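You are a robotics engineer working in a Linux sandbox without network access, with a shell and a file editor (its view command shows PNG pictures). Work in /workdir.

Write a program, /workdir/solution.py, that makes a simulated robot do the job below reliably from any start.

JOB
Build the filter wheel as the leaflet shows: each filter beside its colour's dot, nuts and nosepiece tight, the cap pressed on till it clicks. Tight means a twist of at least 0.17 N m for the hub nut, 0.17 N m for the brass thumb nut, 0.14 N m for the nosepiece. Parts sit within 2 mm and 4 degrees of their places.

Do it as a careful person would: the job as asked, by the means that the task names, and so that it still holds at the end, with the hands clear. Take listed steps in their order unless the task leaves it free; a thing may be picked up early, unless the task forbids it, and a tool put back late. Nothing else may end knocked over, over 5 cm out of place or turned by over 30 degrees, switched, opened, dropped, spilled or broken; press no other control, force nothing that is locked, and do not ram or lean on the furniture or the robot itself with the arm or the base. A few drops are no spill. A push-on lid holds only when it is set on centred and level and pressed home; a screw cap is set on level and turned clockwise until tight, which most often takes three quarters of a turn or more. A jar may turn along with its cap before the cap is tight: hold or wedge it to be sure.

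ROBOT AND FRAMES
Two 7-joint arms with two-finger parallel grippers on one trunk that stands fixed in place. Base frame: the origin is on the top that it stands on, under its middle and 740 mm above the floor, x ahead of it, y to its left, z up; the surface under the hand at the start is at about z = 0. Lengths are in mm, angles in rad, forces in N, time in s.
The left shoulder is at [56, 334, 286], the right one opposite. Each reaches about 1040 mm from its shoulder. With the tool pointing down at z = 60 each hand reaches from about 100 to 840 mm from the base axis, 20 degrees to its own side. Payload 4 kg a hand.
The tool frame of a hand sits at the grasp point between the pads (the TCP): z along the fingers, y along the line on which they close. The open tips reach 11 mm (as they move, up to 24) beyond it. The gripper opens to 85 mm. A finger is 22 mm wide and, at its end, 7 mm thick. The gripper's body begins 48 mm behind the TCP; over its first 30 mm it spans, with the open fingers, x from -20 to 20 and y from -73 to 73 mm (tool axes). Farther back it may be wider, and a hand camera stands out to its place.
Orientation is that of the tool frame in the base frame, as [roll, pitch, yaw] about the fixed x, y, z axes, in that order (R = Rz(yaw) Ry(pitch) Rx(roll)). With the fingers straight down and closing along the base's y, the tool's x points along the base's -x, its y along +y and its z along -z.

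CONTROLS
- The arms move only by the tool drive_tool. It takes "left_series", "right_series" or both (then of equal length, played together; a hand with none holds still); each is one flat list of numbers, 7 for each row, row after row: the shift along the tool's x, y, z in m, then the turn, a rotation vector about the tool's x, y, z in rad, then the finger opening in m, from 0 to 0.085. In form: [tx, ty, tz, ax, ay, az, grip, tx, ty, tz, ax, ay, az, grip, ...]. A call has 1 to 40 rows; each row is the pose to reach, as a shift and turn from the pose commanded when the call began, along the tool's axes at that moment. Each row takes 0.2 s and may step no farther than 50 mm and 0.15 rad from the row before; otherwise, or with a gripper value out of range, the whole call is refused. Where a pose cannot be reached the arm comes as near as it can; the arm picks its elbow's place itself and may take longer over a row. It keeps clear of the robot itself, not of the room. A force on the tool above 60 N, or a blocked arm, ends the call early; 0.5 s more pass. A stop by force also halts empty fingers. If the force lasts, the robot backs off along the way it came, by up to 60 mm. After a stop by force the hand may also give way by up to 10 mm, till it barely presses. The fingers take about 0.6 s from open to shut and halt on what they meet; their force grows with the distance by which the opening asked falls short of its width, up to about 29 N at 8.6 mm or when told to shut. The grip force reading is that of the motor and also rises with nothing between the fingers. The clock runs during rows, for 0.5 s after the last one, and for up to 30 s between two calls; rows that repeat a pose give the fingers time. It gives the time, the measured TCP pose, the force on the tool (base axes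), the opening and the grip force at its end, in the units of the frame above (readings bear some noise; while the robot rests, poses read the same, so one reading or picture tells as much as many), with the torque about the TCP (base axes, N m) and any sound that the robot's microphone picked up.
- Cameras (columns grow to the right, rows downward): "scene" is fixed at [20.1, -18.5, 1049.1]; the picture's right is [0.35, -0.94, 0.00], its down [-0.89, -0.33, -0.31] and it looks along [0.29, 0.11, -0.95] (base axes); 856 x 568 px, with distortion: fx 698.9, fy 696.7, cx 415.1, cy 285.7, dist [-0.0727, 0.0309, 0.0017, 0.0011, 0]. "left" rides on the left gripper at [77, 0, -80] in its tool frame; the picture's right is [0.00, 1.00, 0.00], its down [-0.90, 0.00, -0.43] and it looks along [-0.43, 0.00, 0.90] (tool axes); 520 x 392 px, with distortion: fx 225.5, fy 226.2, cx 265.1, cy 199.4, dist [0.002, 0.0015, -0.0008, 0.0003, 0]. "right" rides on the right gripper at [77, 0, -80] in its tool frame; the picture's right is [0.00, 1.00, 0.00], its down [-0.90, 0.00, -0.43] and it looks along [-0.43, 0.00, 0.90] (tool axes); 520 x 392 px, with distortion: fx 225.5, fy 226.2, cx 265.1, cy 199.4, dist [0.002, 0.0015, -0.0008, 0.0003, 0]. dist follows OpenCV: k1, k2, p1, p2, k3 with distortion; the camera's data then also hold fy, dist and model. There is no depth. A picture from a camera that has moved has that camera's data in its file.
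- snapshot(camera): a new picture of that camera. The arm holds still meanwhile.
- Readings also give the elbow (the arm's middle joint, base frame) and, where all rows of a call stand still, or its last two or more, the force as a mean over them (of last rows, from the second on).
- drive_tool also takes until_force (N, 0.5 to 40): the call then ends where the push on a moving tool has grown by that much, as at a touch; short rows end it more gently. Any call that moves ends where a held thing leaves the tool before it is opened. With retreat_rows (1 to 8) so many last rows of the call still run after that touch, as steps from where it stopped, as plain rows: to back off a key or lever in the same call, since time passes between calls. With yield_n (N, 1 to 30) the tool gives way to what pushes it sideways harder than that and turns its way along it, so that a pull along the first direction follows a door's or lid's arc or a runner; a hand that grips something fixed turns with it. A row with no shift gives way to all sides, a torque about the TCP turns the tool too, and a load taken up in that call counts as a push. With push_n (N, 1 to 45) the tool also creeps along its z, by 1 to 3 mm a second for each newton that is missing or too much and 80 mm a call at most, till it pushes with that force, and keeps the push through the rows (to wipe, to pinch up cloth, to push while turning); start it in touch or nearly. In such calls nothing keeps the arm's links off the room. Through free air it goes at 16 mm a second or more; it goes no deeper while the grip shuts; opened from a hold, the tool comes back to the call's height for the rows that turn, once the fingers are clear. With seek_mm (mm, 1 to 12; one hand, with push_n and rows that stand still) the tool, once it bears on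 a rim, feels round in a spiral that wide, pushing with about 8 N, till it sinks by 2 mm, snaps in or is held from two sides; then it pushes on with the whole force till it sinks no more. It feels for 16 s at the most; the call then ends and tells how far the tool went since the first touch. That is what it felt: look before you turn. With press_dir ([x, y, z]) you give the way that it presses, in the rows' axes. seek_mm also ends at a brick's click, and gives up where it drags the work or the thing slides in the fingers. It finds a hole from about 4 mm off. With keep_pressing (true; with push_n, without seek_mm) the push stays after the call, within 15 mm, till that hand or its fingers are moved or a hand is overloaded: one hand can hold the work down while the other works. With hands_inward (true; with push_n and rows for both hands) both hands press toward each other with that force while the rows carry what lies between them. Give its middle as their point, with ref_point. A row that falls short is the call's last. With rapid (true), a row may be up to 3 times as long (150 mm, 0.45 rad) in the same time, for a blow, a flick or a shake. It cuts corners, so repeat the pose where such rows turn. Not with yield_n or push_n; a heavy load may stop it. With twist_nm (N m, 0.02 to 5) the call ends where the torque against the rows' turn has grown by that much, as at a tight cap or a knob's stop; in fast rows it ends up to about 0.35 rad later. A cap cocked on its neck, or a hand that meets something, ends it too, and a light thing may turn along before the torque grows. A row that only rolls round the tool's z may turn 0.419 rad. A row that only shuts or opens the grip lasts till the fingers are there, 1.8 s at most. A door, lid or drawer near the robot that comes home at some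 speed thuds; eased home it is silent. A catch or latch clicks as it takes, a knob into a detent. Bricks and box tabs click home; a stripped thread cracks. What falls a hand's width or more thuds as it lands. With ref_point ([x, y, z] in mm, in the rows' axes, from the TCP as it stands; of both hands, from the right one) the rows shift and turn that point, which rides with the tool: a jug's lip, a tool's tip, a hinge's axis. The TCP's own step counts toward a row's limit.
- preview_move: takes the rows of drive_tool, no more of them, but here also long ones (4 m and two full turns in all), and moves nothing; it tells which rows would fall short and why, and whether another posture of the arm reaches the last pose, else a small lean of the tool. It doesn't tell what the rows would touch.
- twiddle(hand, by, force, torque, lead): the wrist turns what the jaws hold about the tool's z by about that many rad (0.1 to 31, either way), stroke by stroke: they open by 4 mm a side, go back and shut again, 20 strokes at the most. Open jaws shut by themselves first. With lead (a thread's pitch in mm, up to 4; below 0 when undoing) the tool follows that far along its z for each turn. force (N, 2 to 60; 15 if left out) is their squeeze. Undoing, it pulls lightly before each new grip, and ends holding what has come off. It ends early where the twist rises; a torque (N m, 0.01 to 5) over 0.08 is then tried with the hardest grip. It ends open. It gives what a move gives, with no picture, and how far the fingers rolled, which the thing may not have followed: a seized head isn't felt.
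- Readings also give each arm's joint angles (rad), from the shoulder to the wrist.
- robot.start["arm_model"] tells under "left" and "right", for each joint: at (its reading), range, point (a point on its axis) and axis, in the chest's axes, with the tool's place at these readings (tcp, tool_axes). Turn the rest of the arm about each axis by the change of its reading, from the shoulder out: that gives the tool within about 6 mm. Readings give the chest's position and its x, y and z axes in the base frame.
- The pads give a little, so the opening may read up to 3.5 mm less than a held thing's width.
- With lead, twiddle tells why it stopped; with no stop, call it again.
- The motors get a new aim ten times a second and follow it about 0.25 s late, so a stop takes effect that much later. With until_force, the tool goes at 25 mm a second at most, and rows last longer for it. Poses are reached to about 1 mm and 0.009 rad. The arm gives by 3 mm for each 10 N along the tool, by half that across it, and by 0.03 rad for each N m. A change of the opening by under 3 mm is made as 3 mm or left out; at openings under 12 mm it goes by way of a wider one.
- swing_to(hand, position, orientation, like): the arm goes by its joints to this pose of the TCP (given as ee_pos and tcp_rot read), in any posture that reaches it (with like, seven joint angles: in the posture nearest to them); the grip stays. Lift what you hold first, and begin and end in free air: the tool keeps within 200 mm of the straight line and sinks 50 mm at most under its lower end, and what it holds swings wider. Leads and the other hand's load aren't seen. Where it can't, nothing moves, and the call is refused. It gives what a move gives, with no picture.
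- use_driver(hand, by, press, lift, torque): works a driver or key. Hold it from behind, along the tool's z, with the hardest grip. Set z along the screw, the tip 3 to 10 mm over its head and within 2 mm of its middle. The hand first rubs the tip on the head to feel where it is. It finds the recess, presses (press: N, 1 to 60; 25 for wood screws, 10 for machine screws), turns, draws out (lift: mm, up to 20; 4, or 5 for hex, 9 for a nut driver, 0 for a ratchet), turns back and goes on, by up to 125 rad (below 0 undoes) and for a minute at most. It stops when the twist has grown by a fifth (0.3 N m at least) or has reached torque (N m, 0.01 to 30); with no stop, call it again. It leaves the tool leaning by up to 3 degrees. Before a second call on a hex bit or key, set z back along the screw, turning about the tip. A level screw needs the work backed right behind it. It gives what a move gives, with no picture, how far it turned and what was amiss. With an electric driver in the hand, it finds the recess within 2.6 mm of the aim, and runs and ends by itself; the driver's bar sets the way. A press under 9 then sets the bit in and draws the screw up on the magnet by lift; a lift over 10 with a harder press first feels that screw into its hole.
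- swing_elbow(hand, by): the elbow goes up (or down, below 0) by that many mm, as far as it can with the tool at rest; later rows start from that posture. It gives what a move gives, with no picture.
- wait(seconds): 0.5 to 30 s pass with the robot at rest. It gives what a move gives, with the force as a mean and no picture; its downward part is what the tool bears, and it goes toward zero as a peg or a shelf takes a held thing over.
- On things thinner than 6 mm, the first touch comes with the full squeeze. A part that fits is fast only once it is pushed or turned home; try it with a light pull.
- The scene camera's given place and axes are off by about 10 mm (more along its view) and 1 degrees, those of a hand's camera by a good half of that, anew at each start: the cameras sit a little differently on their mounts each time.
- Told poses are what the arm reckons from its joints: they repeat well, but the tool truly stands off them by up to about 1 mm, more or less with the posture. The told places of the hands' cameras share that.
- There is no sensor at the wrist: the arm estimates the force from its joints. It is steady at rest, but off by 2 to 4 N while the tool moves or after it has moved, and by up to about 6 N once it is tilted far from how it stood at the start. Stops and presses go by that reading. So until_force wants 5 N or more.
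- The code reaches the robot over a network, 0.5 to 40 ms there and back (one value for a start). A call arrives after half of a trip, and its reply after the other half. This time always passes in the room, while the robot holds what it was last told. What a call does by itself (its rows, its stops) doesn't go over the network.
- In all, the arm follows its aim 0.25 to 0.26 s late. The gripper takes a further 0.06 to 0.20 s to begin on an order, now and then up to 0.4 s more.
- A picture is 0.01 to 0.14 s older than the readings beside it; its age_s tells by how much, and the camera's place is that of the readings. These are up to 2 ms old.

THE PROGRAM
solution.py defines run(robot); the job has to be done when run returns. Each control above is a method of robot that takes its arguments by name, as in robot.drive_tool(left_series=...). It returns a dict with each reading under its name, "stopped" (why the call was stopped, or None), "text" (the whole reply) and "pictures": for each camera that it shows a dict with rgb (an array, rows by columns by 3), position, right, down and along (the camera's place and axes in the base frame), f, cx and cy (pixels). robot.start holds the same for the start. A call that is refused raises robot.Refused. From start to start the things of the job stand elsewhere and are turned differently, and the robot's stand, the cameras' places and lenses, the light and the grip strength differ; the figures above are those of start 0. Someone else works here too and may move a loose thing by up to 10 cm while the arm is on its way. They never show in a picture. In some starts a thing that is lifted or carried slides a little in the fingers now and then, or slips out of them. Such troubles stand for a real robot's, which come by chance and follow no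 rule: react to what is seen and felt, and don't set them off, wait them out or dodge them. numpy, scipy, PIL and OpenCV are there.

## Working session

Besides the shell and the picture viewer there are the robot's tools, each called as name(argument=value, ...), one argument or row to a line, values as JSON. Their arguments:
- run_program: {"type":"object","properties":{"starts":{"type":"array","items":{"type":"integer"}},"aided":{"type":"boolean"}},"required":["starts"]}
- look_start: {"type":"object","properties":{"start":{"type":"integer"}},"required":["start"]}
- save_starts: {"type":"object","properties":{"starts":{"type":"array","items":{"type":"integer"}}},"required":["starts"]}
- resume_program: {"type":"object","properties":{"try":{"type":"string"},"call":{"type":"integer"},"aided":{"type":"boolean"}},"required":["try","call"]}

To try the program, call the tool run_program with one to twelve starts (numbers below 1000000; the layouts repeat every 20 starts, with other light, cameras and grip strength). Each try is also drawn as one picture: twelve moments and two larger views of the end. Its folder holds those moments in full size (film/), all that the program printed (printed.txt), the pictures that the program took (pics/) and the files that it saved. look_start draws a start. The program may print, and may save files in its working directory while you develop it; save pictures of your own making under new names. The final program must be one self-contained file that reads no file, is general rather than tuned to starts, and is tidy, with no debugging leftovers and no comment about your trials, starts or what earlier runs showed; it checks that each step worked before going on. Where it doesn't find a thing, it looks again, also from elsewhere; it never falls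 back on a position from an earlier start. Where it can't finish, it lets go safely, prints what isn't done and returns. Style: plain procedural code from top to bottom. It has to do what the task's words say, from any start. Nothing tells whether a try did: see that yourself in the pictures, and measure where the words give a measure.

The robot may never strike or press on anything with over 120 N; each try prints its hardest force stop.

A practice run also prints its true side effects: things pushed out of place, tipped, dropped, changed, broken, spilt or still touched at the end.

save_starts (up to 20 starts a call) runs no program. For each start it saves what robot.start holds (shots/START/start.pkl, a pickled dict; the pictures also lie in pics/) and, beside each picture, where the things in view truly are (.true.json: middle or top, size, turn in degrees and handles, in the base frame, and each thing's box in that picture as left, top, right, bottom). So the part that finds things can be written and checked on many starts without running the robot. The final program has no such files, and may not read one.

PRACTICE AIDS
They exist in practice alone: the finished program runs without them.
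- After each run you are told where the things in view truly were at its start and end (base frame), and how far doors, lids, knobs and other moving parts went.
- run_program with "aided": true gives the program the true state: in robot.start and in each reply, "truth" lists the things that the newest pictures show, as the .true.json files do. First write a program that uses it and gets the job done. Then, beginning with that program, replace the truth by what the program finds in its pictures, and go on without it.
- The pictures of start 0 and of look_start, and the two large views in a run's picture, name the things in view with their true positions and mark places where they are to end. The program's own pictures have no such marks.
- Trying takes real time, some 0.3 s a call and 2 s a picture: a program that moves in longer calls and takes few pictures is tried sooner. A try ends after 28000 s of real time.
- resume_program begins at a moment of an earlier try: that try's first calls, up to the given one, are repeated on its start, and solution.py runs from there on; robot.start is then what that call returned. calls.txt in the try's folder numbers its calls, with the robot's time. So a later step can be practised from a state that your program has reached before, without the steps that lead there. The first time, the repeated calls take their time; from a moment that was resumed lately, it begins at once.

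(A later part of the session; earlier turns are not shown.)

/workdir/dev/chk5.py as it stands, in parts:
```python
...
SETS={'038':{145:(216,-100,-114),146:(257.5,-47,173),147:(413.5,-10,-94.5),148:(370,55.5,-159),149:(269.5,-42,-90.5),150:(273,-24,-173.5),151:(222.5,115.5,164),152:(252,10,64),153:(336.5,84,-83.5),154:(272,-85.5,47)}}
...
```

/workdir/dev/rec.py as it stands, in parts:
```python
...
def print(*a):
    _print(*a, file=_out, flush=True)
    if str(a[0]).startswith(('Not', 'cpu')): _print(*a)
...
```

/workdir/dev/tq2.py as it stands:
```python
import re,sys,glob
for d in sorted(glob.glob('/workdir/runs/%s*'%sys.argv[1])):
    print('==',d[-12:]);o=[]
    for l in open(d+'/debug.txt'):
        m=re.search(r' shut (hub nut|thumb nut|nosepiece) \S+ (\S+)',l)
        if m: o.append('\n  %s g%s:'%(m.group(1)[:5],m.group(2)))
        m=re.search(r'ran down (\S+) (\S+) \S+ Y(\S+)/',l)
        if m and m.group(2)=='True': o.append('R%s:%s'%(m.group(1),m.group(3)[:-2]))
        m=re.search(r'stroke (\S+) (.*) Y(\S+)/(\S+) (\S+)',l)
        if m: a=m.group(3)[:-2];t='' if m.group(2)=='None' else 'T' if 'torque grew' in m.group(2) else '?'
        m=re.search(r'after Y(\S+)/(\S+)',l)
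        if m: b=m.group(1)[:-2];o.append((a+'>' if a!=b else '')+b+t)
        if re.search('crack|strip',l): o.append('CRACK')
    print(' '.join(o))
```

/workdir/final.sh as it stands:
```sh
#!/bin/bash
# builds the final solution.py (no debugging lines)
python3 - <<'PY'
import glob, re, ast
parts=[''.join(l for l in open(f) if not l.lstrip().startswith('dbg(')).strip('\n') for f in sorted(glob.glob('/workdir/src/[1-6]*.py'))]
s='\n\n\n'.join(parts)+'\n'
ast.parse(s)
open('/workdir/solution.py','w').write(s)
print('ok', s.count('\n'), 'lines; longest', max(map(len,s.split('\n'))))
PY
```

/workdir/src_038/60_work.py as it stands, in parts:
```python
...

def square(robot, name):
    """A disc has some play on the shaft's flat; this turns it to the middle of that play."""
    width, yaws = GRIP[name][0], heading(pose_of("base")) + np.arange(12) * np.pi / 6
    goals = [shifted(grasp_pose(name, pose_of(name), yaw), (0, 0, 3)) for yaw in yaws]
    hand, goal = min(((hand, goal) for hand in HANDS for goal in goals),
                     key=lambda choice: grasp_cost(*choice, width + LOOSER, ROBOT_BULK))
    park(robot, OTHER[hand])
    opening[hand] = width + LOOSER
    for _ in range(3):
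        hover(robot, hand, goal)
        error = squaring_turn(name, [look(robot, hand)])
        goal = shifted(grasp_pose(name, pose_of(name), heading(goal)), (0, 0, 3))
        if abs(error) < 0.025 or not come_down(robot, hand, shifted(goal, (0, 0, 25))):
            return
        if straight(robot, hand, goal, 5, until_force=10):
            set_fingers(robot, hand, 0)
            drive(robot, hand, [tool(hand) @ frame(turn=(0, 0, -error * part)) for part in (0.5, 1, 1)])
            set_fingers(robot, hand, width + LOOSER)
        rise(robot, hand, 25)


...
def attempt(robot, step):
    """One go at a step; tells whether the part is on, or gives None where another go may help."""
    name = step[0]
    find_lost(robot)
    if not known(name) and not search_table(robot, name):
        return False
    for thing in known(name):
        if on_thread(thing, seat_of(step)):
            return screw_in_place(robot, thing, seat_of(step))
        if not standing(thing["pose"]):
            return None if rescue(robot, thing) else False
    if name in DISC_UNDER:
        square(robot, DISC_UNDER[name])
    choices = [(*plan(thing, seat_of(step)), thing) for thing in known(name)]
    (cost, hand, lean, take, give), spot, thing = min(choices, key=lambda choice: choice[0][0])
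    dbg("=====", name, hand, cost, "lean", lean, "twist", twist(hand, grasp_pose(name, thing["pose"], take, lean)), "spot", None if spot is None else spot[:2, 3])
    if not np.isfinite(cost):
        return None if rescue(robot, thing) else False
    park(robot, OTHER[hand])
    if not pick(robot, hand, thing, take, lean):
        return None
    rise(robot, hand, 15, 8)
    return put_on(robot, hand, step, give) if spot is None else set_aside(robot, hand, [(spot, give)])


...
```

```bash
cd /workdir; ./final.sh; md5sum solution.py; grep -n -A75 -m1 '===== cover' runs/039_start151/debug.txt | cut -c1-190; python3 dev/tq2.py 039
```

```text
ok 1763 lines; longest 120
37fcefdfe2d32b56a26d8e224f2a5096  solution.py
245:[374] ===== cover right 1.84 lean 0.0 twist -0.16 spot None
246-[377]  look1 [472.52  43.47   0.     0.     0.    93.3 ] 0.84
247-[379]    z cover [472.61  43.53  -0.67] 0.0
248-[379]  look2 [472.64  43.55  -0.33   0.     0.    93.38] 0.86
249-[381]  shut cover 34.0 29.3
250-[386]  ref1 base [223.67 115.33   0.     0.     0.   163.43] 0.91
251-[386]    in hand [-0.03  0.07  0.   -0.   -0.   -0.1 ] 0.88 34.0
252-[388]    z base [223.71 115.31  -0.07] 0.0
253-[388]  ref2 base [223.72 115.31  -0.04   0.     0.   163.43] 0.94
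254-[388]    in hand [-0.01  0.05  0.   -0.    0.   -0.08] 0.88 34.0
255-[389]    lined up 1 [-0.03  0.08 17.51  0.1   0.06  0.22]
256-   #390 drive_tool t=889.7 stopped in row 15 (right hand): force
257-[390]  down 0 [ 0.57  0.16 -0.09  0.1   0.06  0.22] [0.3, -1.4, -2.6]
258-[395]  placed cover [ 0.96 -0.12 -0.2   0.    0.    0.1 ] 0.88
259-[395] state kept
260-[395] None
261-[395] ===== thumb nut right 2.95 lean 0.0 twist -0.01 spot None
262-[397]  look1 [ 425.45 -332.16    0.      0.      0.      0.  ] 0.91
263-[399]    z thumb nut [ 425.5  -332.17   -0.29] 0.0
264-[399]  look2 [ 425.55 -332.16   -0.14    0.      0.      0.  ] 0.92
265-[401]  shut thumb nut 22.1 30.1
266-[406]  ref1 cover [222.86 115.63  17.96   0.     0.   163.72] 0.87
267-[406]    in hand [-0.01 -0.4  -0.   -0.    0.    0.  ] 0.75 22.1
268-[408]    z cover [222.98 115.56  17.67] 17.96
269-[408]  ref2 cover [222.92 115.59  17.81   0.     0.   163.68] 0.89
270-[408]    in hand [ 0.07 -0.25 -0.    0.    0.   -0.  ] 0.73 22.1
271-[409]    lined up 1 [ -0.1   -0.01  13.74   0.06   0.   -90.4 ]
272-   #410 drive_tool t=920.5 stopped in row 10 (right hand): force
273-[410]  down 0 [ -0.73   0.01   5.94   0.06   0.   -90.4 ] [0.5, 1.2, -0.1]
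274-   #411 twiddle t=954.2 fingers rolled: 6.283 | strokes: 4
275-[412]  ran down 6.28 False 5.09 Y-12.0/164.0
276-   #413 twiddle t=978.4 fingers rolled: 6.283 | strokes: 3
277-[414]  ran down 6.28 False 4.24 Y-12.0/164.0
278-   #415 twiddle t=1008.1 fingers rolled: 6.283 | strokes: 3
279-[416]  ran down 6.28 False 3.39 Y-11.0/164.0
280-   #417 twiddle t=1037.9 fingers rolled: 6.283 | strokes: 3
281-[418]  ran down 6.28 False 2.54 Y-9.0/164.0
282-   #419 twiddle t=1067.2 fingers rolled: 6.283 | strokes: 3
283-[420]  ran down 6.28 False 1.69 Y-8.0/164.0
284-   #421 twiddle t=1096.9 fingers rolled: 6.283 | strokes: 3
285-[422]  ran down 6.28 False 0.84 Y-6.0/164.0
286-   #423 twiddle t=1115.5 fingers rolled: 0.035 | strokes: 2 | stopped: the twist at the wrist rose to the torque asked for
287-[424]  ran down 0.04 True 0.84 Y-12.0/164.0
288-   #425 twiddle t=1129.0 fingers rolled: 0.035 | strokes: 2 | stopped: the twist at the wrist rose to the torque asked for
289-[426]  ran down 0.04 True 0.83 Y-15.0/164.0
290-   #429 drive_tool t=1139.3 stopped in row 22 (right hand): the torque grew by the amount asked; the commanded pose is now the measured one
291-[429]    stroke 0.28 stopped in row 22 (right hand): the torque grew by the amount asked; the commanded pose is now the measured one Y-37.0/164.0 29.4
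292-[431]    after Y-37.0/164.0
293-   #434 drive_tool t=1145.9 stopped in row 2 (right hand): the torque grew by the amount asked; the commanded pose is now the measured one
294-[434]    stroke 0.28 stopped in row 2 (right hand): the torque grew by the amount asked; the commanded pose is now the measured one Y-37.0/164.0 29.7
295-[436]    after Y-38.0/164.0
296-   #439 drive_tool t=1151.9 stopped in row 3 (right hand): the torque grew by the amount asked; the commanded pose is now the measured one
297-[439]    stroke 0.28 stopped in row 3 (right hand): the torque grew by the amount asked; the commanded pose is now the measured one Y-38.0/164.0 29.7
298-[441]    after Y-39.0/164.0
299-[444]    stroke 0.28 None Y-42.0/164.0 29.6
300-[446]    after Y-42.0/164.0
301-   #449 drive_tool t=1172.4 stopped in row 6 (right hand): the torque grew by the amount asked; the commanded pose is now the measured one
302-[449]    stroke 0.28 stopped in row 6 (right hand): the torque grew by the amount asked; the commanded pose is now the measured one Y-43.0/164.0 29.8
303-[451]    after Y-43.0/164.0
304-   #454 drive_tool t=1179.5 stopped in row 5 (right hand): the torque grew by the amount asked; the commanded pose is now the measured one
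305-[454]    stroke 0.28 stopped in row 5 (right hand): the torque grew by the amount asked; the commanded pose is now the measured one Y-44.0/164.0 29.7
306-[456]    after Y-44.0/164.0
307-[461]  placed thumb nut [-0.73  0.63 -1.52  0.    0.   -0.  ] 0.92
308-[461] state kept
309-[461] None
310-[461] ===== thumb nut left 3.92 lean 0.0 twist -0.11 spot None
311-[464]  look1 [ 288.58 -252.81    0.      0.      0.      0.  ] 0.89
312-[466]    z thumb nut [ 288.32 -252.88   -0.  ] 0.0
313-[466]  look2 [ 288.32 -252.89   -0.      0.      0.      0.  ] 0.88
314-[468]  shut thumb nut 22.1 29.8
315-[472]  ref1 cover [222.16 115.35  17.96   0.     0.   163.58] 0.77
316-[472]    in hand [-0.08  0.37 -0.    0.    0.    0.  ] 0.73 22.1
317-[474]    z cover [222.05 115.37  17.82] 17.96
318-[474]  ref2 cover [222.09 115.36  17.89   0.     0.   163.53] 0.76
319-[474]    in hand [-0.06  0.45  0.   -0.   -0.   -0.  ] 0.71 22.1
320-[475]    lined up 1 [   0.21    0.25   13.91   -0.28   -0.06 -105.21]
== 039_start146

  hub n g23.3: 
  hub n g22.8: R4.57:-59 R0.52:-110 -146>-151 -162 -163 -163T -163T -164 -164T -165 -165 -165T -165T -166T -166T -166T -166T -166T 
  thumb g23.2: R0.04:-63 R0.04:-63 -89>-92T -108>-114T -119>-120T -125 -128>-129 -131>-132 -133T -135 -135>-136T -136>-137T -137>-138T -138 -139 -139T -139>-140T -141 -141T -142T 
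  thumb g22.8: R4.24:23 R2.98:-160 R0.49:161 118>112 78>71 29>21 -10>-17 -39>-45 -48>-53T -55 -56 -56>-57T -57 -57T -57>-58T -58T -58T -58T -58T -58>-59T -59T -59T -60T 
  nosep g23.3: R5.66:79 R0.04:76 60T 60T 61>60T 61>60T
== 039_start148

  hub n g21.5: R5.67:-54 R0.02:-58 -71 -71>-72 -72 -72 -73T -73T -73>-74 -74 -74T -75 -75 -75T -75 -76T -76T -76T -76T -76 -77 -77 
  thumb g22.0: R5.66:-22 R0.02:-24 -40>-45 -50>-54T -69>-72 -75 -78>-79 -80 -80T -81>-82T -83 -85 -86>-87T -87T -89T -90T -92T -92T -94T -94>-95T 
  thumb g21.7: R5.39:24 R0.14:28 -10>-15 -16 -16T -17 -17 -18 -18T -18T -19 -19 -19T -19T -20 -20 -20T -20T -20 -20T -21>-20T -21 
  nosep g21.5: R5.79:149 R0.04:148 144>138T 138>137T 137T 137T
== 039_start151

  hub n g29.9: 
  hub n g29.6: R5.72:-156 R0.0:-163 -176>-178T -178T -179T -179>-180T 
  thumb g30.1: R0.04:-12 R0.04:-15 -37T -37>-38T -38>-39T -42 -43T -44T 
  thumb g29.8: R5.78:-95 R0.14:-99 -112>-114T -115T -115T -115>-116T 
  nosep g29.9: R5.62:32 R0.02:30 18>12T 10T 10T 10T
```

```bash
cd /workdir; cat > solution.py <<'E'
def run(robot):
    s = robot.start
    print({k: s.get(k) for k in ("stopped", "heard", "left_opening", "right_opening", "left_gripper_force", "right_gripper_force", "left_ee_pos", "right_ee_pos", "left_wrist_force", "right_wrist_force")})
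E
grep -h "left the tool\|SLIPPED\|AMISS" runs/039_*/debug.txt | cut -c1-220
```

```text
[62]  AMISS
[256]  AMISS
   #296 drive_tool t=536.7 stopped in row 5 (left hand): the held thing left the tool; the commanded pose is now the measured one
[296]  SLIPPED hub nut [ 133.99 -124.33   13.57   -0.36    0.03    2.01]
```

resume_program(
  try="038_start151",
  call=334,
)

```text
start 151: the program ran to its end; ended at 767 s after 0 calls; force stops 0; side effects: fw cover is still touched; picture: runs/040_start151/film.png
truly, at the start (base frame, mm): drive base middle [223.0, 115.0, 31.0], turned 164.0 degrees; filter carousel middle [486.0, 529.0, 9.0], turned 7.0 degrees; red filter middle [451.0, 336.0, 8.0], turned -11.0 degrees; orange filter middle [458.0, 215.0, 8.0], turned 31.0 degrees; yellow filter middle [258.0, 327.0, 8.0], turned -135.0 degrees; green filter middle [261.0, 264.0, 8.0], turned -115.0 degrees; blue filter middle [318.0, 318.0, 8.0], turned -8.0 degrees; purple filter middle [520.0, 301.0, 8.0], turned 21.0 degrees; black keeper plate middle [308.0, -82.0, 7.0], turned -119.0 degrees; red wheel cover middle [471.0, 44.0, 24.0], turned 93.0 degrees; hub nut middle [126.0, -172.0, 6.0], turned -174.0 degrees; brass thumb nut middle [287.0, -252.0, 6.0], turned -166.0 degrees; brass thumb nut middle [424.0, -332.0, 6.0], turned -86.0 degrees; nosepiece middle [570.0, 388.0, 20.0], turned 131.0 degrees; yellow dust cap middle [450.0, -161.0, 7.0], turned 99.0 degrees; filter wheel leaflet middle [659.0, 100.0, 133.0], turned -90.0 degrees
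truly, at the end (base frame, mm): drive base middle [222.0, 115.0, 31.0], turned 163.0 degrees; filter carousel middle [222.0, 115.0, 29.0], turned 163.0 degrees; red filter middle [234.0, 154.0, 29.0], turned -74.0 degrees; orange filter middle [195.0, 144.0, 29.0], turned 44.0 degrees; yellow filter middle [183.0, 106.0, 29.0], turned -107.0 degrees; green filter middle [211.0, 77.0, 29.0], turned 153.0 degrees; blue filter middle [250.0, 86.0, 29.0], turned -69.0 degrees; purple filter middle [261.0, 125.0, 29.0], turned 50.0 degrees; black keeper plate middle [223.0, 115.0, 44.0], turned 164.0 degrees; red wheel cover middle [191.0, -81.0, 24.0], turned 122.0 degrees; hub nut middle [222.0, 115.0, 56.0], turned 136.0 degrees; brass thumb nut middle [287.0, -252.0, 6.0], turned -166.0 degrees; brass thumb nut middle [424.0, -332.0, 6.0], turned -86.0 degrees; nosepiece middle [570.0, 388.0, 20.0], turned 131.0 degrees; yellow dust cap middle [450.0, -161.0, 7.0], turned 99.0 degrees
{'stopped': 'stopped in row 3 (left hand): the held thing left the tool; the commanded pose is now the measured one', 'heard': None, 'left_opening': 0.0, 'right_opening': 85.3, 'left_gripper_force': 19.9, 'right_gripper_force': 0.0, 'left_ee_pos': [191.3, -80.2, 73.2], 'right_ee_pos': [337.4, -410.6, 339.0], 'left_wrist_force': [0.5, 0.3, 0.1], 'right_wrist_force': [1.1, 0.2, -0.8]}
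```

```bash
cd /workdir; ./final.sh; md5sum solution.py
```

```text
ok 1763 lines; longest 120
37fcefdfe2d32b56a26d8e224f2a5096  solution.py
```

```bash
cd /workdir; sed -i 's/^def square(robot, name):/def square_disc(robot, name):/; s/        square(robot, DISC_UNDER/        square_disc(robot, DISC_UNDER/' src/60_work.py; ./final.sh; python3 dev/lint.py; diff final_038.py solution.py; cp solution.py final_041.py; rm -rf src_041; cp -r src src_041; md5sum solution.py; grep -n "#" solution.py | grep -v -- "-----" | cut -c1-150
```

```text
ok 1763 lines; longest 120
unused top ['run']
undefined in lookup {'layer'}
1611c1611
< def square(robot, name):
---
> def square_disc(robot, name):
1691c1691
<         square(robot, DISC_UNDER[name])
---
>         square_disc(robot, DISC_UNDER[name])
e3e8a2ef6362545dbc623031190b7e94  solution.py
17:# The robot's columns and mast as upright cylinders: x, y, radius, bottom, top.
21:# The corners of the stretch of table on which parts are looked for.
23:# The room's edge: no wall on the right is nearer than this y, no leaflet leans at the back nearer than this x.
30:# The hues of the coloured parts (of the base: its window) and their leeway, in degrees.
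34:# Each part as upright cylinders in its own frame, its body first: x, y, radius, bottom, top.
47:# Where the fingers take a part: its width there, and the height of their tips over its foot.
51:# The leaflet's steps: the part, the part that it goes onto, and its place there (x, y, z, turn).
59:# How far above its place a part first meets its mate, and where it rests before it is screwed or pressed home.
62:# The parts after which a disc on the shaft can no longer be turned.
64:# The twist that makes the threaded parts tight, in N m, and the pitch of their threads.
70:readings = {}                                     # the robot's newest readings
71:sounds = []                                       # what the microphone has picked up
72:overloads = []                                    # the calls that the robot ended for too great a force
73:opening = {hand: 85.0 for hand in HANDS}          # the opening asked of each gripper
74:offset = {hand: np.zeros(3) for hand in HANDS}    # what makes the arms agree on where the base is
75:mount = {}                                        # each camera's pose in its tool frame
76:balance = {}                                      # the gains that make the table grey, by camera
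77:held = {hand: None for hand in HANDS}             # (name, pose in the tool frame)
78:breadth = {}                                      # each held part's width between the fingers
79:sighting = {}                                     # where the camera saw each held part when it was taken
80:things = []                                       # the loose parts: name, pose, lost, failed grasps
81:fitted = []                                       # the parts on the base: (name, pose on the base)
359:WIDER, LOOSER = 20, 7                      # how much the fingers open beyond a part's width to take it and to let go
360:LEANS = (0, 6, 12, 18, 24, 30, 35, 40, -10, -20)   # in degrees; leaning out, a hand reaches nearer to its own shoulder
438:STEEPEST = (-60, 25)                       # how far the tool leans either way to set a part down, in degrees
649:# The colour inside an edge less the colour outside it; EITHER takes any contrast.
651:# An edge shows while the cosine between its outward normal and the way to the camera lies in this range.
652:# Seen from well behind, an edge hides the shadow at its foot.
704:# The ring by which a part is searched for (middle, z, radius), and the radius at which its colour is read.
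709:# The marks that tell the six like turns of a disc apart: place and colour.
712:# The radii of the bores in the small parts' bottom and top faces.
```

run_program(
  starts=[155,156,157,158,159,160,161,162,163,164],
)

```text
start 155: the program ran to its end; ended at 1594 s after 590 calls; force stops 0; side effects: none; picture: runs/041_start155/film.png
truly, at the start (base frame, mm): drive base middle [398.0, 25.0, 31.0], turned -176.0 degrees; filter carousel middle [413.0, 244.0, 9.0], turned -66.0 degrees; orange filter middle [305.0, 174.0, 8.0], turned -91.0 degrees; yellow filter middle [283.0, 363.0, 8.0], turned -37.0 degrees; green filter middle [251.0, 56.0, 8.0], turned 112.0 degrees; blue filter middle [283.0, 421.0, 8.0], turned -79.0 degrees; purple filter middle [207.0, 253.0, 8.0], turned -85.0 degrees; black keeper plate middle [138.0, 34.0, 7.0], turned 151.0 degrees; red wheel cover middle [405.0, -207.0, 24.0], turned -82.0 degrees; nosepiece middle [429.0, 395.0, 20.0], turned -56.0 degrees; yellow dust cap middle [387.0, -384.0, 7.0], turned 1.0 degrees; filter wheel leaflet middle [603.0, 57.0, 133.0], turned -90.0 degrees
truly, at the end (base frame, mm): drive base middle [398.0, 26.0, 31.0], turned -176.0 degrees; red filter middle [395.0, 66.0, 29.0], turned -141.0 degrees; black keeper plate middle [398.0, 26.0, 44.0], turned -176.0 degrees; red wheel cover middle [398.0, 26.0, 42.0], turned -177.0 degrees; brass thumb nut middle [326.0, 21.0, 52.0], turned -46.0 degrees; brass thumb nut middle [470.0, 31.0, 52.0], turned -15.0 degrees; nosepiece middle [395.0, 66.0, 67.0], turned -142.0 degrees; yellow dust cap middle [395.0, 66.0, 83.0], turned 65.0 degrees
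The filter wheel is built.

start 156: the program ran to its end; ended at 1669 s after 602 calls; force stops 0; side effects: none; picture: runs/041_start156/film.png
truly, at the start (base frame, mm): drive base middle [245.0, 9.0, 31.0], turned 164.0 degrees; filter carousel middle [454.0, 194.0, 9.0], turned -87.0 degrees; red filter middle [242.0, 218.0, 8.0], turned -100.0 degrees; orange filter middle [294.0, 188.0, 8.0], turned 72.0 degrees; yellow filter middle [379.0, 352.0, 8.0], turned 61.0 degrees; green filter middle [234.0, 144.0, 8.0], turned 35.0 degrees; blue filter middle [242.0, 271.0, 8.0], turned 173.0 degrees; purple filter middle [360.0, 205.0, 8.0], turned -73.0 degrees; black keeper plate middle [269.0, -175.0, 7.0], turned -84.0 degrees; red wheel cover middle [460.0, -21.0, 24.0], turned 81.0 degrees; hub nut middle [162.0, -249.0, 6.0], turned -117.0 degrees; brass thumb nut middle [364.0, -197.0, 6.0], turned 109.0 degrees; brass thumb nut middle [286.0, -367.0, 6.0], turned 22.0 degrees; nosepiece middle [498.0, 315.0, 20.0], turned 133.0 degrees; yellow dust cap middle [402.0, -309.0, 7.0], turned -34.0 degrees; filter wheel leaflet middle [649.0, 67.0, 133.0], turned -89.0 degrees
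truly, at the end (base frame, mm): drive base middle [244.0, 10.0, 31.0], turned 164.0 degrees; red filter middle [255.0, 49.0, 29.0], turned -146.0 degrees; black keeper plate middle [244.0, 10.0, 44.0], turned 164.0 degrees; red wheel cover middle [244.0, 10.0, 42.0], turned 164.0 degrees; brass thumb nut middle [175.0, 30.0, 52.0], turned 104.0 degrees; brass thumb nut middle [313.0, -10.0, 52.0], turned 90.0 degrees; nosepiece middle [256.0, 48.0, 67.0], turned 102.0 degrees; yellow dust cap middle [256.0, 48.0, 83.0], turned 25.0 degrees
The filter wheel is built.

start 157: the program ran to its end; ended at 1557 s after 554 calls; force stops 0; side effects: none; picture: runs/041_start157/film.png
truly, at the start (base frame, mm): drive base middle [378.0, -53.0, 31.0], turned -54.0 degrees; filter carousel middle [408.0, 143.0, 9.0], turned -73.0 degrees; red filter middle [197.0, 188.0, 8.0], turned -83.0 degrees; orange filter middle [221.0, -49.0, 8.0], turned 0.0 degrees; yellow filter middle [410.0, 258.0, 8.0], turned 98.0 degrees; green filter middle [192.0, 129.0, 8.0], turned 39.0 degrees; blue filter middle [273.0, 343.0, 8.0], turned 150.0 degrees; purple filter middle [291.0, 185.0, 8.0], turned -115.0 degrees; black keeper plate middle [115.0, -23.0, 7.0], turned -179.0 degrees; red wheel cover middle [398.0, -263.0, 24.0], turned -94.0 degrees; hub nut middle [252.0, -386.0, 6.0], turned 79.0 degrees; brass thumb nut middle [295.0, -243.0, 6.0], turned -75.0 degrees; brass thumb nut middle [299.0, -431.0, 6.0], turned -79.0 degrees; nosepiece middle [497.0, 290.0, 20.0], turned 58.0 degrees; yellow dust cap middle [492.0, -393.0, 7.0], turned 9.0 degrees; filter wheel leaflet middle [609.0, -50.0, 133.0], turned -90.0 degrees
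truly, at the end (base frame, mm): drive base middle [378.0, -53.0, 31.0], turned -55.0 degrees; red filter middle [346.0, -77.0, 29.0], turned -124.0 degrees; black keeper plate middle [378.0, -53.0, 44.0], turned -54.0 degrees; red wheel cover middle [378.0, -53.0, 42.0], turned -55.0 degrees; brass thumb nut middle [336.0, 5.0, 52.0], turned 24.0 degrees; brass thumb nut middle [420.0, -112.0, 52.0], turned -83.0 degrees; nosepiece middle [346.0, -76.0, 67.0], turned 50.0 degrees; yellow dust cap middle [346.0, -76.0, 83.0], turned 46.0 degrees
The filter wheel is built.

start 158: the program ran to its end; ended at 1484 s after 488 calls; force stops 0; side effects: none; picture: runs/041_start158/film.png
truly, at the start (base frame, mm): drive base middle [336.0, -9.0, 31.0], turned 171.0 degrees; filter carousel middle [419.0, 201.0, 9.0], turned -119.0 degrees; red filter middle [270.0, 282.0, 8.0], turned 135.0 degrees; orange filter middle [201.0, 70.0, 8.0], turned -75.0 degrees; yellow filter middle [452.0, 356.0, 8.0], turned 50.0 degrees; green filter middle [114.0, 52.0, 8.0], turned -76.0 degrees; blue filter middle [176.0, 321.0, 8.0], turned -78.0 degrees; purple filter middle [240.0, 158.0, 8.0], turned -103.0 degrees; black keeper plate middle [196.0, -190.0, 7.0], turned 18.0 degrees; red wheel cover middle [419.0, -231.0, 24.0], turned -89.0 degrees; hub nut middle [307.0, -228.0, 6.0], turned -105.0 degrees; brass thumb nut middle [311.0, -289.0, 6.0], turned 115.0 degrees; brass thumb nut middle [334.0, -398.0, 6.0], turned 125.0 degrees; nosepiece middle [356.0, 426.0, 20.0], turned -113.0 degrees; yellow dust cap middle [414.0, -452.0, 7.0], turned 27.0 degrees; filter wheel leaflet middle [609.0, 0.0, 133.0], turned -90.0 degrees
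truly, at the end (base frame, mm): drive base middle [336.0, -9.0, 31.0], turned 171.0 degrees; red filter middle [343.0, 31.0, 29.0], turned 111.0 degrees; black keeper plate middle [336.0, -9.0, 44.0], turned 171.0 degrees; red wheel cover middle [336.0, -9.0, 42.0], turned 170.0 degrees; brass thumb nut middle [265.0, 2.0, 52.0], turned 32.0 degrees; brass thumb nut middle [407.0, -21.0, 52.0], turned 125.0 degrees; nosepiece middle [343.0, 30.0, 67.0], turned 149.0 degrees; yellow dust cap middle [343.0, 30.0, 83.0], turned 32.0 degrees
The filter wheel is built.

start 159: the program ran to its end; ended at 1534 s after 505 calls; force stops 0; side effects: none; picture: runs/041_start159/film.png
truly, at the start (base frame, mm): drive base middle [307.0, 57.0, 31.0], turned 23.0 degrees; filter carousel middle [471.0, 246.0, 9.0], turned -74.0 degrees; orange filter middle [335.0, 202.0, 8.0], turned -147.0 degrees; yellow filter middle [477.0, 354.0, 8.0], turned 79.0 degrees; green filter middle [231.0, 208.0, 8.0], turned -54.0 degrees; blue filter middle [345.0, 373.0, 8.0], turned 122.0 degrees; purple filter middle [320.0, 257.0, 8.0], turned -131.0 degrees; black keeper plate middle [201.0, -143.0, 7.0], turned 105.0 degrees; red wheel cover middle [433.0, -144.0, 24.0], turned -91.0 degrees; hub nut middle [237.0, -333.0, 6.0], turned -124.0 degrees; brass thumb nut middle [338.0, -292.0, 6.0], turned -68.0 degrees; brass thumb nut middle [312.0, -344.0, 6.0], turned -104.0 degrees; nosepiece middle [384.0, 436.0, 20.0], turned 14.0 degrees; yellow dust cap middle [488.0, -341.0, 7.0], turned 48.0 degrees; filter wheel leaflet middle [659.0, 50.0, 133.0], turned -90.0 degrees
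truly, at the end (base frame, mm): drive base middle [307.0, 57.0, 31.0], turned 23.0 degrees; red filter middle [323.0, 20.0, 29.0], turned 173.0 degrees; black keeper plate middle [306.0, 57.0, 44.0], turned 23.0 degrees; red wheel cover middle [306.0, 57.0, 42.0], turned 23.0 degrees; brass thumb nut middle [373.0, 86.0, 52.0], turned -143.0 degrees; brass thumb nut middle [241.0, 29.0, 52.0], turned -85.0 degrees; nosepiece middle [322.0, 21.0, 67.0], turned -69.0 degrees; yellow dust cap middle [322.0, 21.0, 83.0], turned 26.0 degrees
The filter wheel is built.

start 160: the program ran to its end; ended at 1671 s after 578 calls; force stops 0; side effects: none; picture: runs/041_start160/film.png
truly, at the start (base frame, mm): drive base middle [413.0, 75.0, 31.0], turned 7.0 degrees; filter carousel middle [448.0, 281.0, 9.0], turned -66.0 degrees; orange filter middle [331.0, 207.0, 8.0], turned 76.0 degrees; yellow filter middle [300.0, 408.0, 8.0], turned -97.0 degrees; green filter middle [216.0, 222.0, 8.0], turned -153.0 degrees; blue filter middle [233.0, 335.0, 8.0], turned 31.0 degrees; purple filter middle [301.0, 276.0, 8.0], turned 107.0 degrees; black keeper plate middle [228.0, -321.0, 7.0], turned 101.0 degrees; red wheel cover middle [455.0, -143.0, 24.0], turned -87.0 degrees; brass thumb nut middle [317.0, -145.0, 6.0], turned -57.0 degrees; brass thumb nut middle [360.0, -242.0, 6.0], turned 9.0 degrees; nosepiece middle [403.0, 454.0, 20.0], turned 169.0 degrees; yellow dust cap middle [348.0, -317.0, 7.0], turned -149.0 degrees; filter wheel leaflet middle [652.0, 76.0, 133.0], turned -88.0 degrees
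truly, at the end (base frame, mm): drive base middle [412.0, 74.0, 31.0], turned 7.0 degrees; red filter middle [417.0, 34.0, 29.0], turned -110.0 degrees; black keeper plate middle [412.0, 74.0, 44.0], turned 6.0 degrees; red wheel cover middle [412.0, 75.0, 42.0], turned 6.0 degrees; brass thumb nut middle [484.0, 83.0, 52.0], turned -122.0 degrees; brass thumb nut middle [341.0, 66.0, 52.0], turned -15.0 degrees; nosepiece middle [417.0, 35.0, 67.0], turned 86.0 degrees; yellow dust cap middle [417.0, 35.0, 83.0], turned -92.0 degrees
The filter wheel is built.

start 161: the program ran to its end; ended at 1774 s after 646 calls; force stops 0; side effects: none; picture: runs/041_start161/film.png
truly, at the start (base frame, mm): drive base middle [402.0, -40.0, 31.0], turned -76.0 degrees; filter carousel middle [443.0, 160.0, 9.0], turned 90.0 degrees; red filter middle [259.0, 152.0, 8.0], turned -121.0 degrees; orange filter middle [317.0, 111.0, 8.0], turned -12.0 degrees; yellow filter middle [293.0, 257.0, 8.0], turned 158.0 degrees; green filter middle [226.0, -69.0, 8.0], turned -137.0 degrees; blue filter middle [145.0, 115.0, 8.0], turned 26.0 degrees; purple filter middle [348.0, 245.0, 8.0], turned 128.0 degrees; black keeper plate middle [190.0, -223.0, 7.0], turned 165.0 degrees; red wheel cover middle [446.0, -249.0, 24.0], turned -91.0 degrees; hub nut middle [215.0, -408.0, 6.0], turned 58.0 degrees; brass thumb nut middle [290.0, -360.0, 6.0], turned -101.0 degrees; brass thumb nut middle [343.0, -385.0, 6.0], turned -82.0 degrees; nosepiece middle [394.0, 310.0, 20.0], turned 77.0 degrees; yellow dust cap middle [359.0, -503.0, 7.0], turned -143.0 degrees; filter wheel leaflet middle [650.0, -37.0, 133.0], turned -88.0 degrees
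truly, at the end (base frame, mm): drive base middle [402.0, -36.0, 31.0], turned -76.0 degrees; red filter middle [363.0, -45.0, 29.0], turned -122.0 degrees; black keeper plate middle [402.0, -36.0, 44.0], turned -76.0 degrees; red wheel cover middle [402.0, -35.0, 42.0], turned -76.0 degrees; brass thumb nut middle [384.0, 34.0, 52.0], turned -85.0 degrees; brass thumb nut middle [419.0, -106.0, 52.0], turned 6.0 degrees; nosepiece middle [363.0, -45.0, 67.0], turned 101.0 degrees; yellow dust cap middle [363.0, -45.0, 83.0], turned -144.0 degrees
The filter wheel is built.

start 162: the program ran to its end; ended at 1493 s after 523 calls; force stops 0; side effects: none; picture: runs/041_start162/film.png
truly, at the start (base frame, mm): drive base middle [410.0, 36.0, 31.0], turned 3.0 degrees; filter carousel middle [429.0, 207.0, 9.0], turned -5.0 degrees; red filter middle [120.0, 139.0, 8.0], turned -117.0 degrees; orange filter middle [162.0, 1.0, 8.0], turned -85.0 degrees; yellow filter middle [182.0, 225.0, 8.0], turned -5.0 degrees; green filter middle [218.0, 142.0, 8.0], turned -82.0 degrees; blue filter middle [264.0, 261.0, 8.0], turned -154.0 degrees; purple filter middle [334.0, 175.0, 8.0], turned -92.0 degrees; black keeper plate middle [205.0, -180.0, 7.0], turned 43.0 degrees; red wheel cover middle [404.0, -190.0, 24.0], turned -99.0 degrees; hub nut middle [320.0, -353.0, 6.0], turned -109.0 degrees; brass thumb nut middle [178.0, -290.0, 6.0], turned 73.0 degrees; brass thumb nut middle [228.0, -469.0, 6.0], turned -98.0 degrees; nosepiece middle [407.0, 377.0, 20.0], turned 150.0 degrees; yellow dust cap middle [502.0, -352.0, 7.0], turned 71.0 degrees; filter wheel leaflet middle [609.0, 0.0, 133.0], turned -90.0 degrees
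truly, at the end (base frame, mm): drive base middle [410.0, 36.0, 31.0], turned 2.0 degrees; red filter middle [412.0, -4.0, 29.0], turned -144.0 degrees; black keeper plate middle [410.0, 36.0, 44.0], turned 2.0 degrees; red wheel cover middle [410.0, 36.0, 42.0], turned 2.0 degrees; brass thumb nut middle [482.0, 39.0, 52.0], turned 37.0 degrees; brass thumb nut middle [338.0, 33.0, 52.0], turned -12.0 degrees; nosepiece middle [412.0, -4.0, 67.0], turned 78.0 degrees; yellow dust cap middle [412.0, -4.0, 83.0], turned 118.0 degrees
The filter wheel is built.

start 163: the program ran to its end; ended at 1560 s after 560 calls; force stops 0; side effects: none; picture: runs/041_start163/film.png
truly, at the start (base frame, mm): drive base middle [358.0, 30.0, 31.0], turned -91.0 degrees; filter carousel middle [426.0, 301.0, 9.0], turned 168.0 degrees; red filter middle [93.0, 225.0, 8.0], turned -58.0 degrees; orange filter middle [280.0, 170.0, 8.0], turned 168.0 degrees; yellow filter middle [322.0, 260.0, 8.0], turned 49.0 degrees; green filter middle [206.0, 76.0, 8.0], turned 116.0 degrees; blue filter middle [254.0, 329.0, 8.0], turned 43.0 degrees; purple filter middle [193.0, 146.0, 8.0], turned -164.0 degrees; black keeper plate middle [162.0, -97.0, 7.0], turned -131.0 degrees; red wheel cover middle [407.0, -153.0, 24.0], turned -88.0 degrees; hub nut middle [349.0, -315.0, 6.0], turned -64.0 degrees; brass thumb nut middle [298.0, -192.0, 6.0], turned -24.0 degrees; brass thumb nut middle [222.0, -349.0, 6.0], turned -49.0 degrees; nosepiece middle [286.0, 384.0, 20.0], turned -10.0 degrees; yellow dust cap middle [416.0, -287.0, 7.0], turned 60.0 degrees; filter wheel leaflet middle [609.0, 50.0, 133.0], turned -90.0 degrees
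truly, at the end (base frame, mm): drive base middle [357.0, 30.0, 31.0], turned -91.0 degrees; red filter middle [316.0, 30.0, 29.0], turned 31.0 degrees; black keeper plate middle [356.0, 30.0, 44.0], turned -91.0 degrees; red wheel cover middle [357.0, 30.0, 42.0], turned -91.0 degrees; brass thumb nut middle [355.0, -42.0, 52.0], turned -36.0 degrees; brass thumb nut middle [358.0, 102.0, 52.0], turned 40.0 degrees; nosepiece middle [317.0, 31.0, 67.0], turned -41.0 degrees; yellow dust cap middle [317.0, 31.0, 83.0], turned 104.0 degrees
The filter wheel is built.

start 164: the program ran to its end; ended at 1583 s after 541 calls; force stops 0; side effects: none; picture: runs/041_start164/film.png
truly, at the start (base frame, mm): drive base middle [274.0, -99.0, 31.0], turned -46.0 degrees; filter carousel middle [502.0, 328.0, 9.0], turned -85.0 degrees; red filter middle [267.0, 138.0, 8.0], turned -17.0 degrees; orange filter middle [346.0, 41.0, 8.0], turned -175.0 degrees; yellow filter middle [321.0, 322.0, 8.0], turned -122.0 degrees; green filter middle [389.0, 148.0, 8.0], turned -73.0 degrees; purple filter middle [349.0, 247.0, 8.0], turned 41.0 degrees; black keeper plate middle [186.0, -345.0, 7.0], turned -3.0 degrees; red wheel cover middle [466.0, -187.0, 24.0], turned -86.0 degrees; hub nut middle [230.0, -247.0, 6.0], turned -94.0 degrees; brass thumb nut middle [347.0, -241.0, 6.0], turned 43.0 degrees; brass thumb nut middle [338.0, -289.0, 6.0], turned -76.0 degrees; nosepiece middle [381.0, 383.0, 20.0], turned -66.0 degrees; yellow dust cap middle [641.0, -319.0, 7.0], turned 177.0 degrees; filter wheel leaflet middle [659.0, 0.0, 133.0], turned -90.0 degrees
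truly, at the end (base frame, mm): drive base middle [273.0, -99.0, 31.0], turned -46.0 degrees; red filter middle [245.0, -127.0, 30.0], turned -49.0 degrees; black keeper plate middle [273.0, -99.0, 44.0], turned -46.0 degrees; red wheel cover middle [273.0, -99.0, 42.0], turned -46.0 degrees; brass thumb nut middle [223.0, -47.0, 52.0], turned 106.0 degrees; brass thumb nut middle [324.0, -150.0, 52.0], turned -96.0 degrees; nosepiece middle [245.0, -127.0, 67.0], turned 158.0 degrees; yellow dust cap middle [245.0, -127.0, 83.0], turned -78.0 degrees
The filter wheel is built.
```

```bash
cd /workdir; cat > dev/sets.py <<'E'
SETS['041']={155:(398,25.5,-176),156:(244.5,9.5,164),157:(378,-53,-54.5),158:(336,-9,171),159:(307,57,23),160:(412.5,74.5,7),161:(402,-38,-76),162:(410,36,2.5),163:(357.5,30,-91),164:(273.5,-99,-46)}
E
python3 dev/chk5.py 041; md5sum solution.py final_041.py runs/041_start164/solution.py
```

```text
155 spins [7, 7, 7, 4] slow strokes [4, 6, 12, 4]
156 spins [7, 7, 7, 4] slow strokes [12, 4, 10, 4]
157 spins [7, 7, 8, 4] slow strokes [4, 4, 4, 4]
    search at 263 ['drive', 'drive', 'snaps']
158 spins [7, 8, 7, 4] slow strokes [4, 4, 6, 4]
159 spins [7, 7, 7, 4] slow strokes [4, 6, 8, 4]
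160 spins [7, 7, 8, 4] slow strokes [8, 6, 8, 4]
    search at 413 ['drive', 'drive', 'drive', 'drive', 'drive', 'drive', 'snaps']
161 spins [8, 8, 7, 4] slow strokes [4, 4, 14, 4]
    search at 69 ['drive', 'drive', 'drive', 'drive', 'drive', 'drive', 'drive', 'swing', 'drive', 'drive', 'drive', 'drive', 'drive', 'drive', 'drive', 'snaps']
    search at 356 ['drive', 'drive', 'drive', 'drive', 'drive', 'drive', 'snaps']
    search at 553 ['drive', 'drive', 'snaps']
162 spins [7, 7, 7, 4] slow strokes [6, 4, 4, 4]
    search at 106 ['drive', 'drive', 'drive', 'snaps']
163 spins [7, 8, 8, 4] slow strokes [6, 6, 8, 4]
    search at 286 ['drive', 'drive', 'snaps']
164 spins [7, 7, 7, 4] slow strokes [10, 4, 4, 4]
    search at 330 ['drive', 'drive', 'snaps']
8 searches
e3e8a2ef6362545dbc623031190b7e94  solution.py
e3e8a2ef6362545dbc623031190b7e94  final_041.py
e3e8a2ef6362545dbc623031190b7e94  runs/041_start164/solution.py
```

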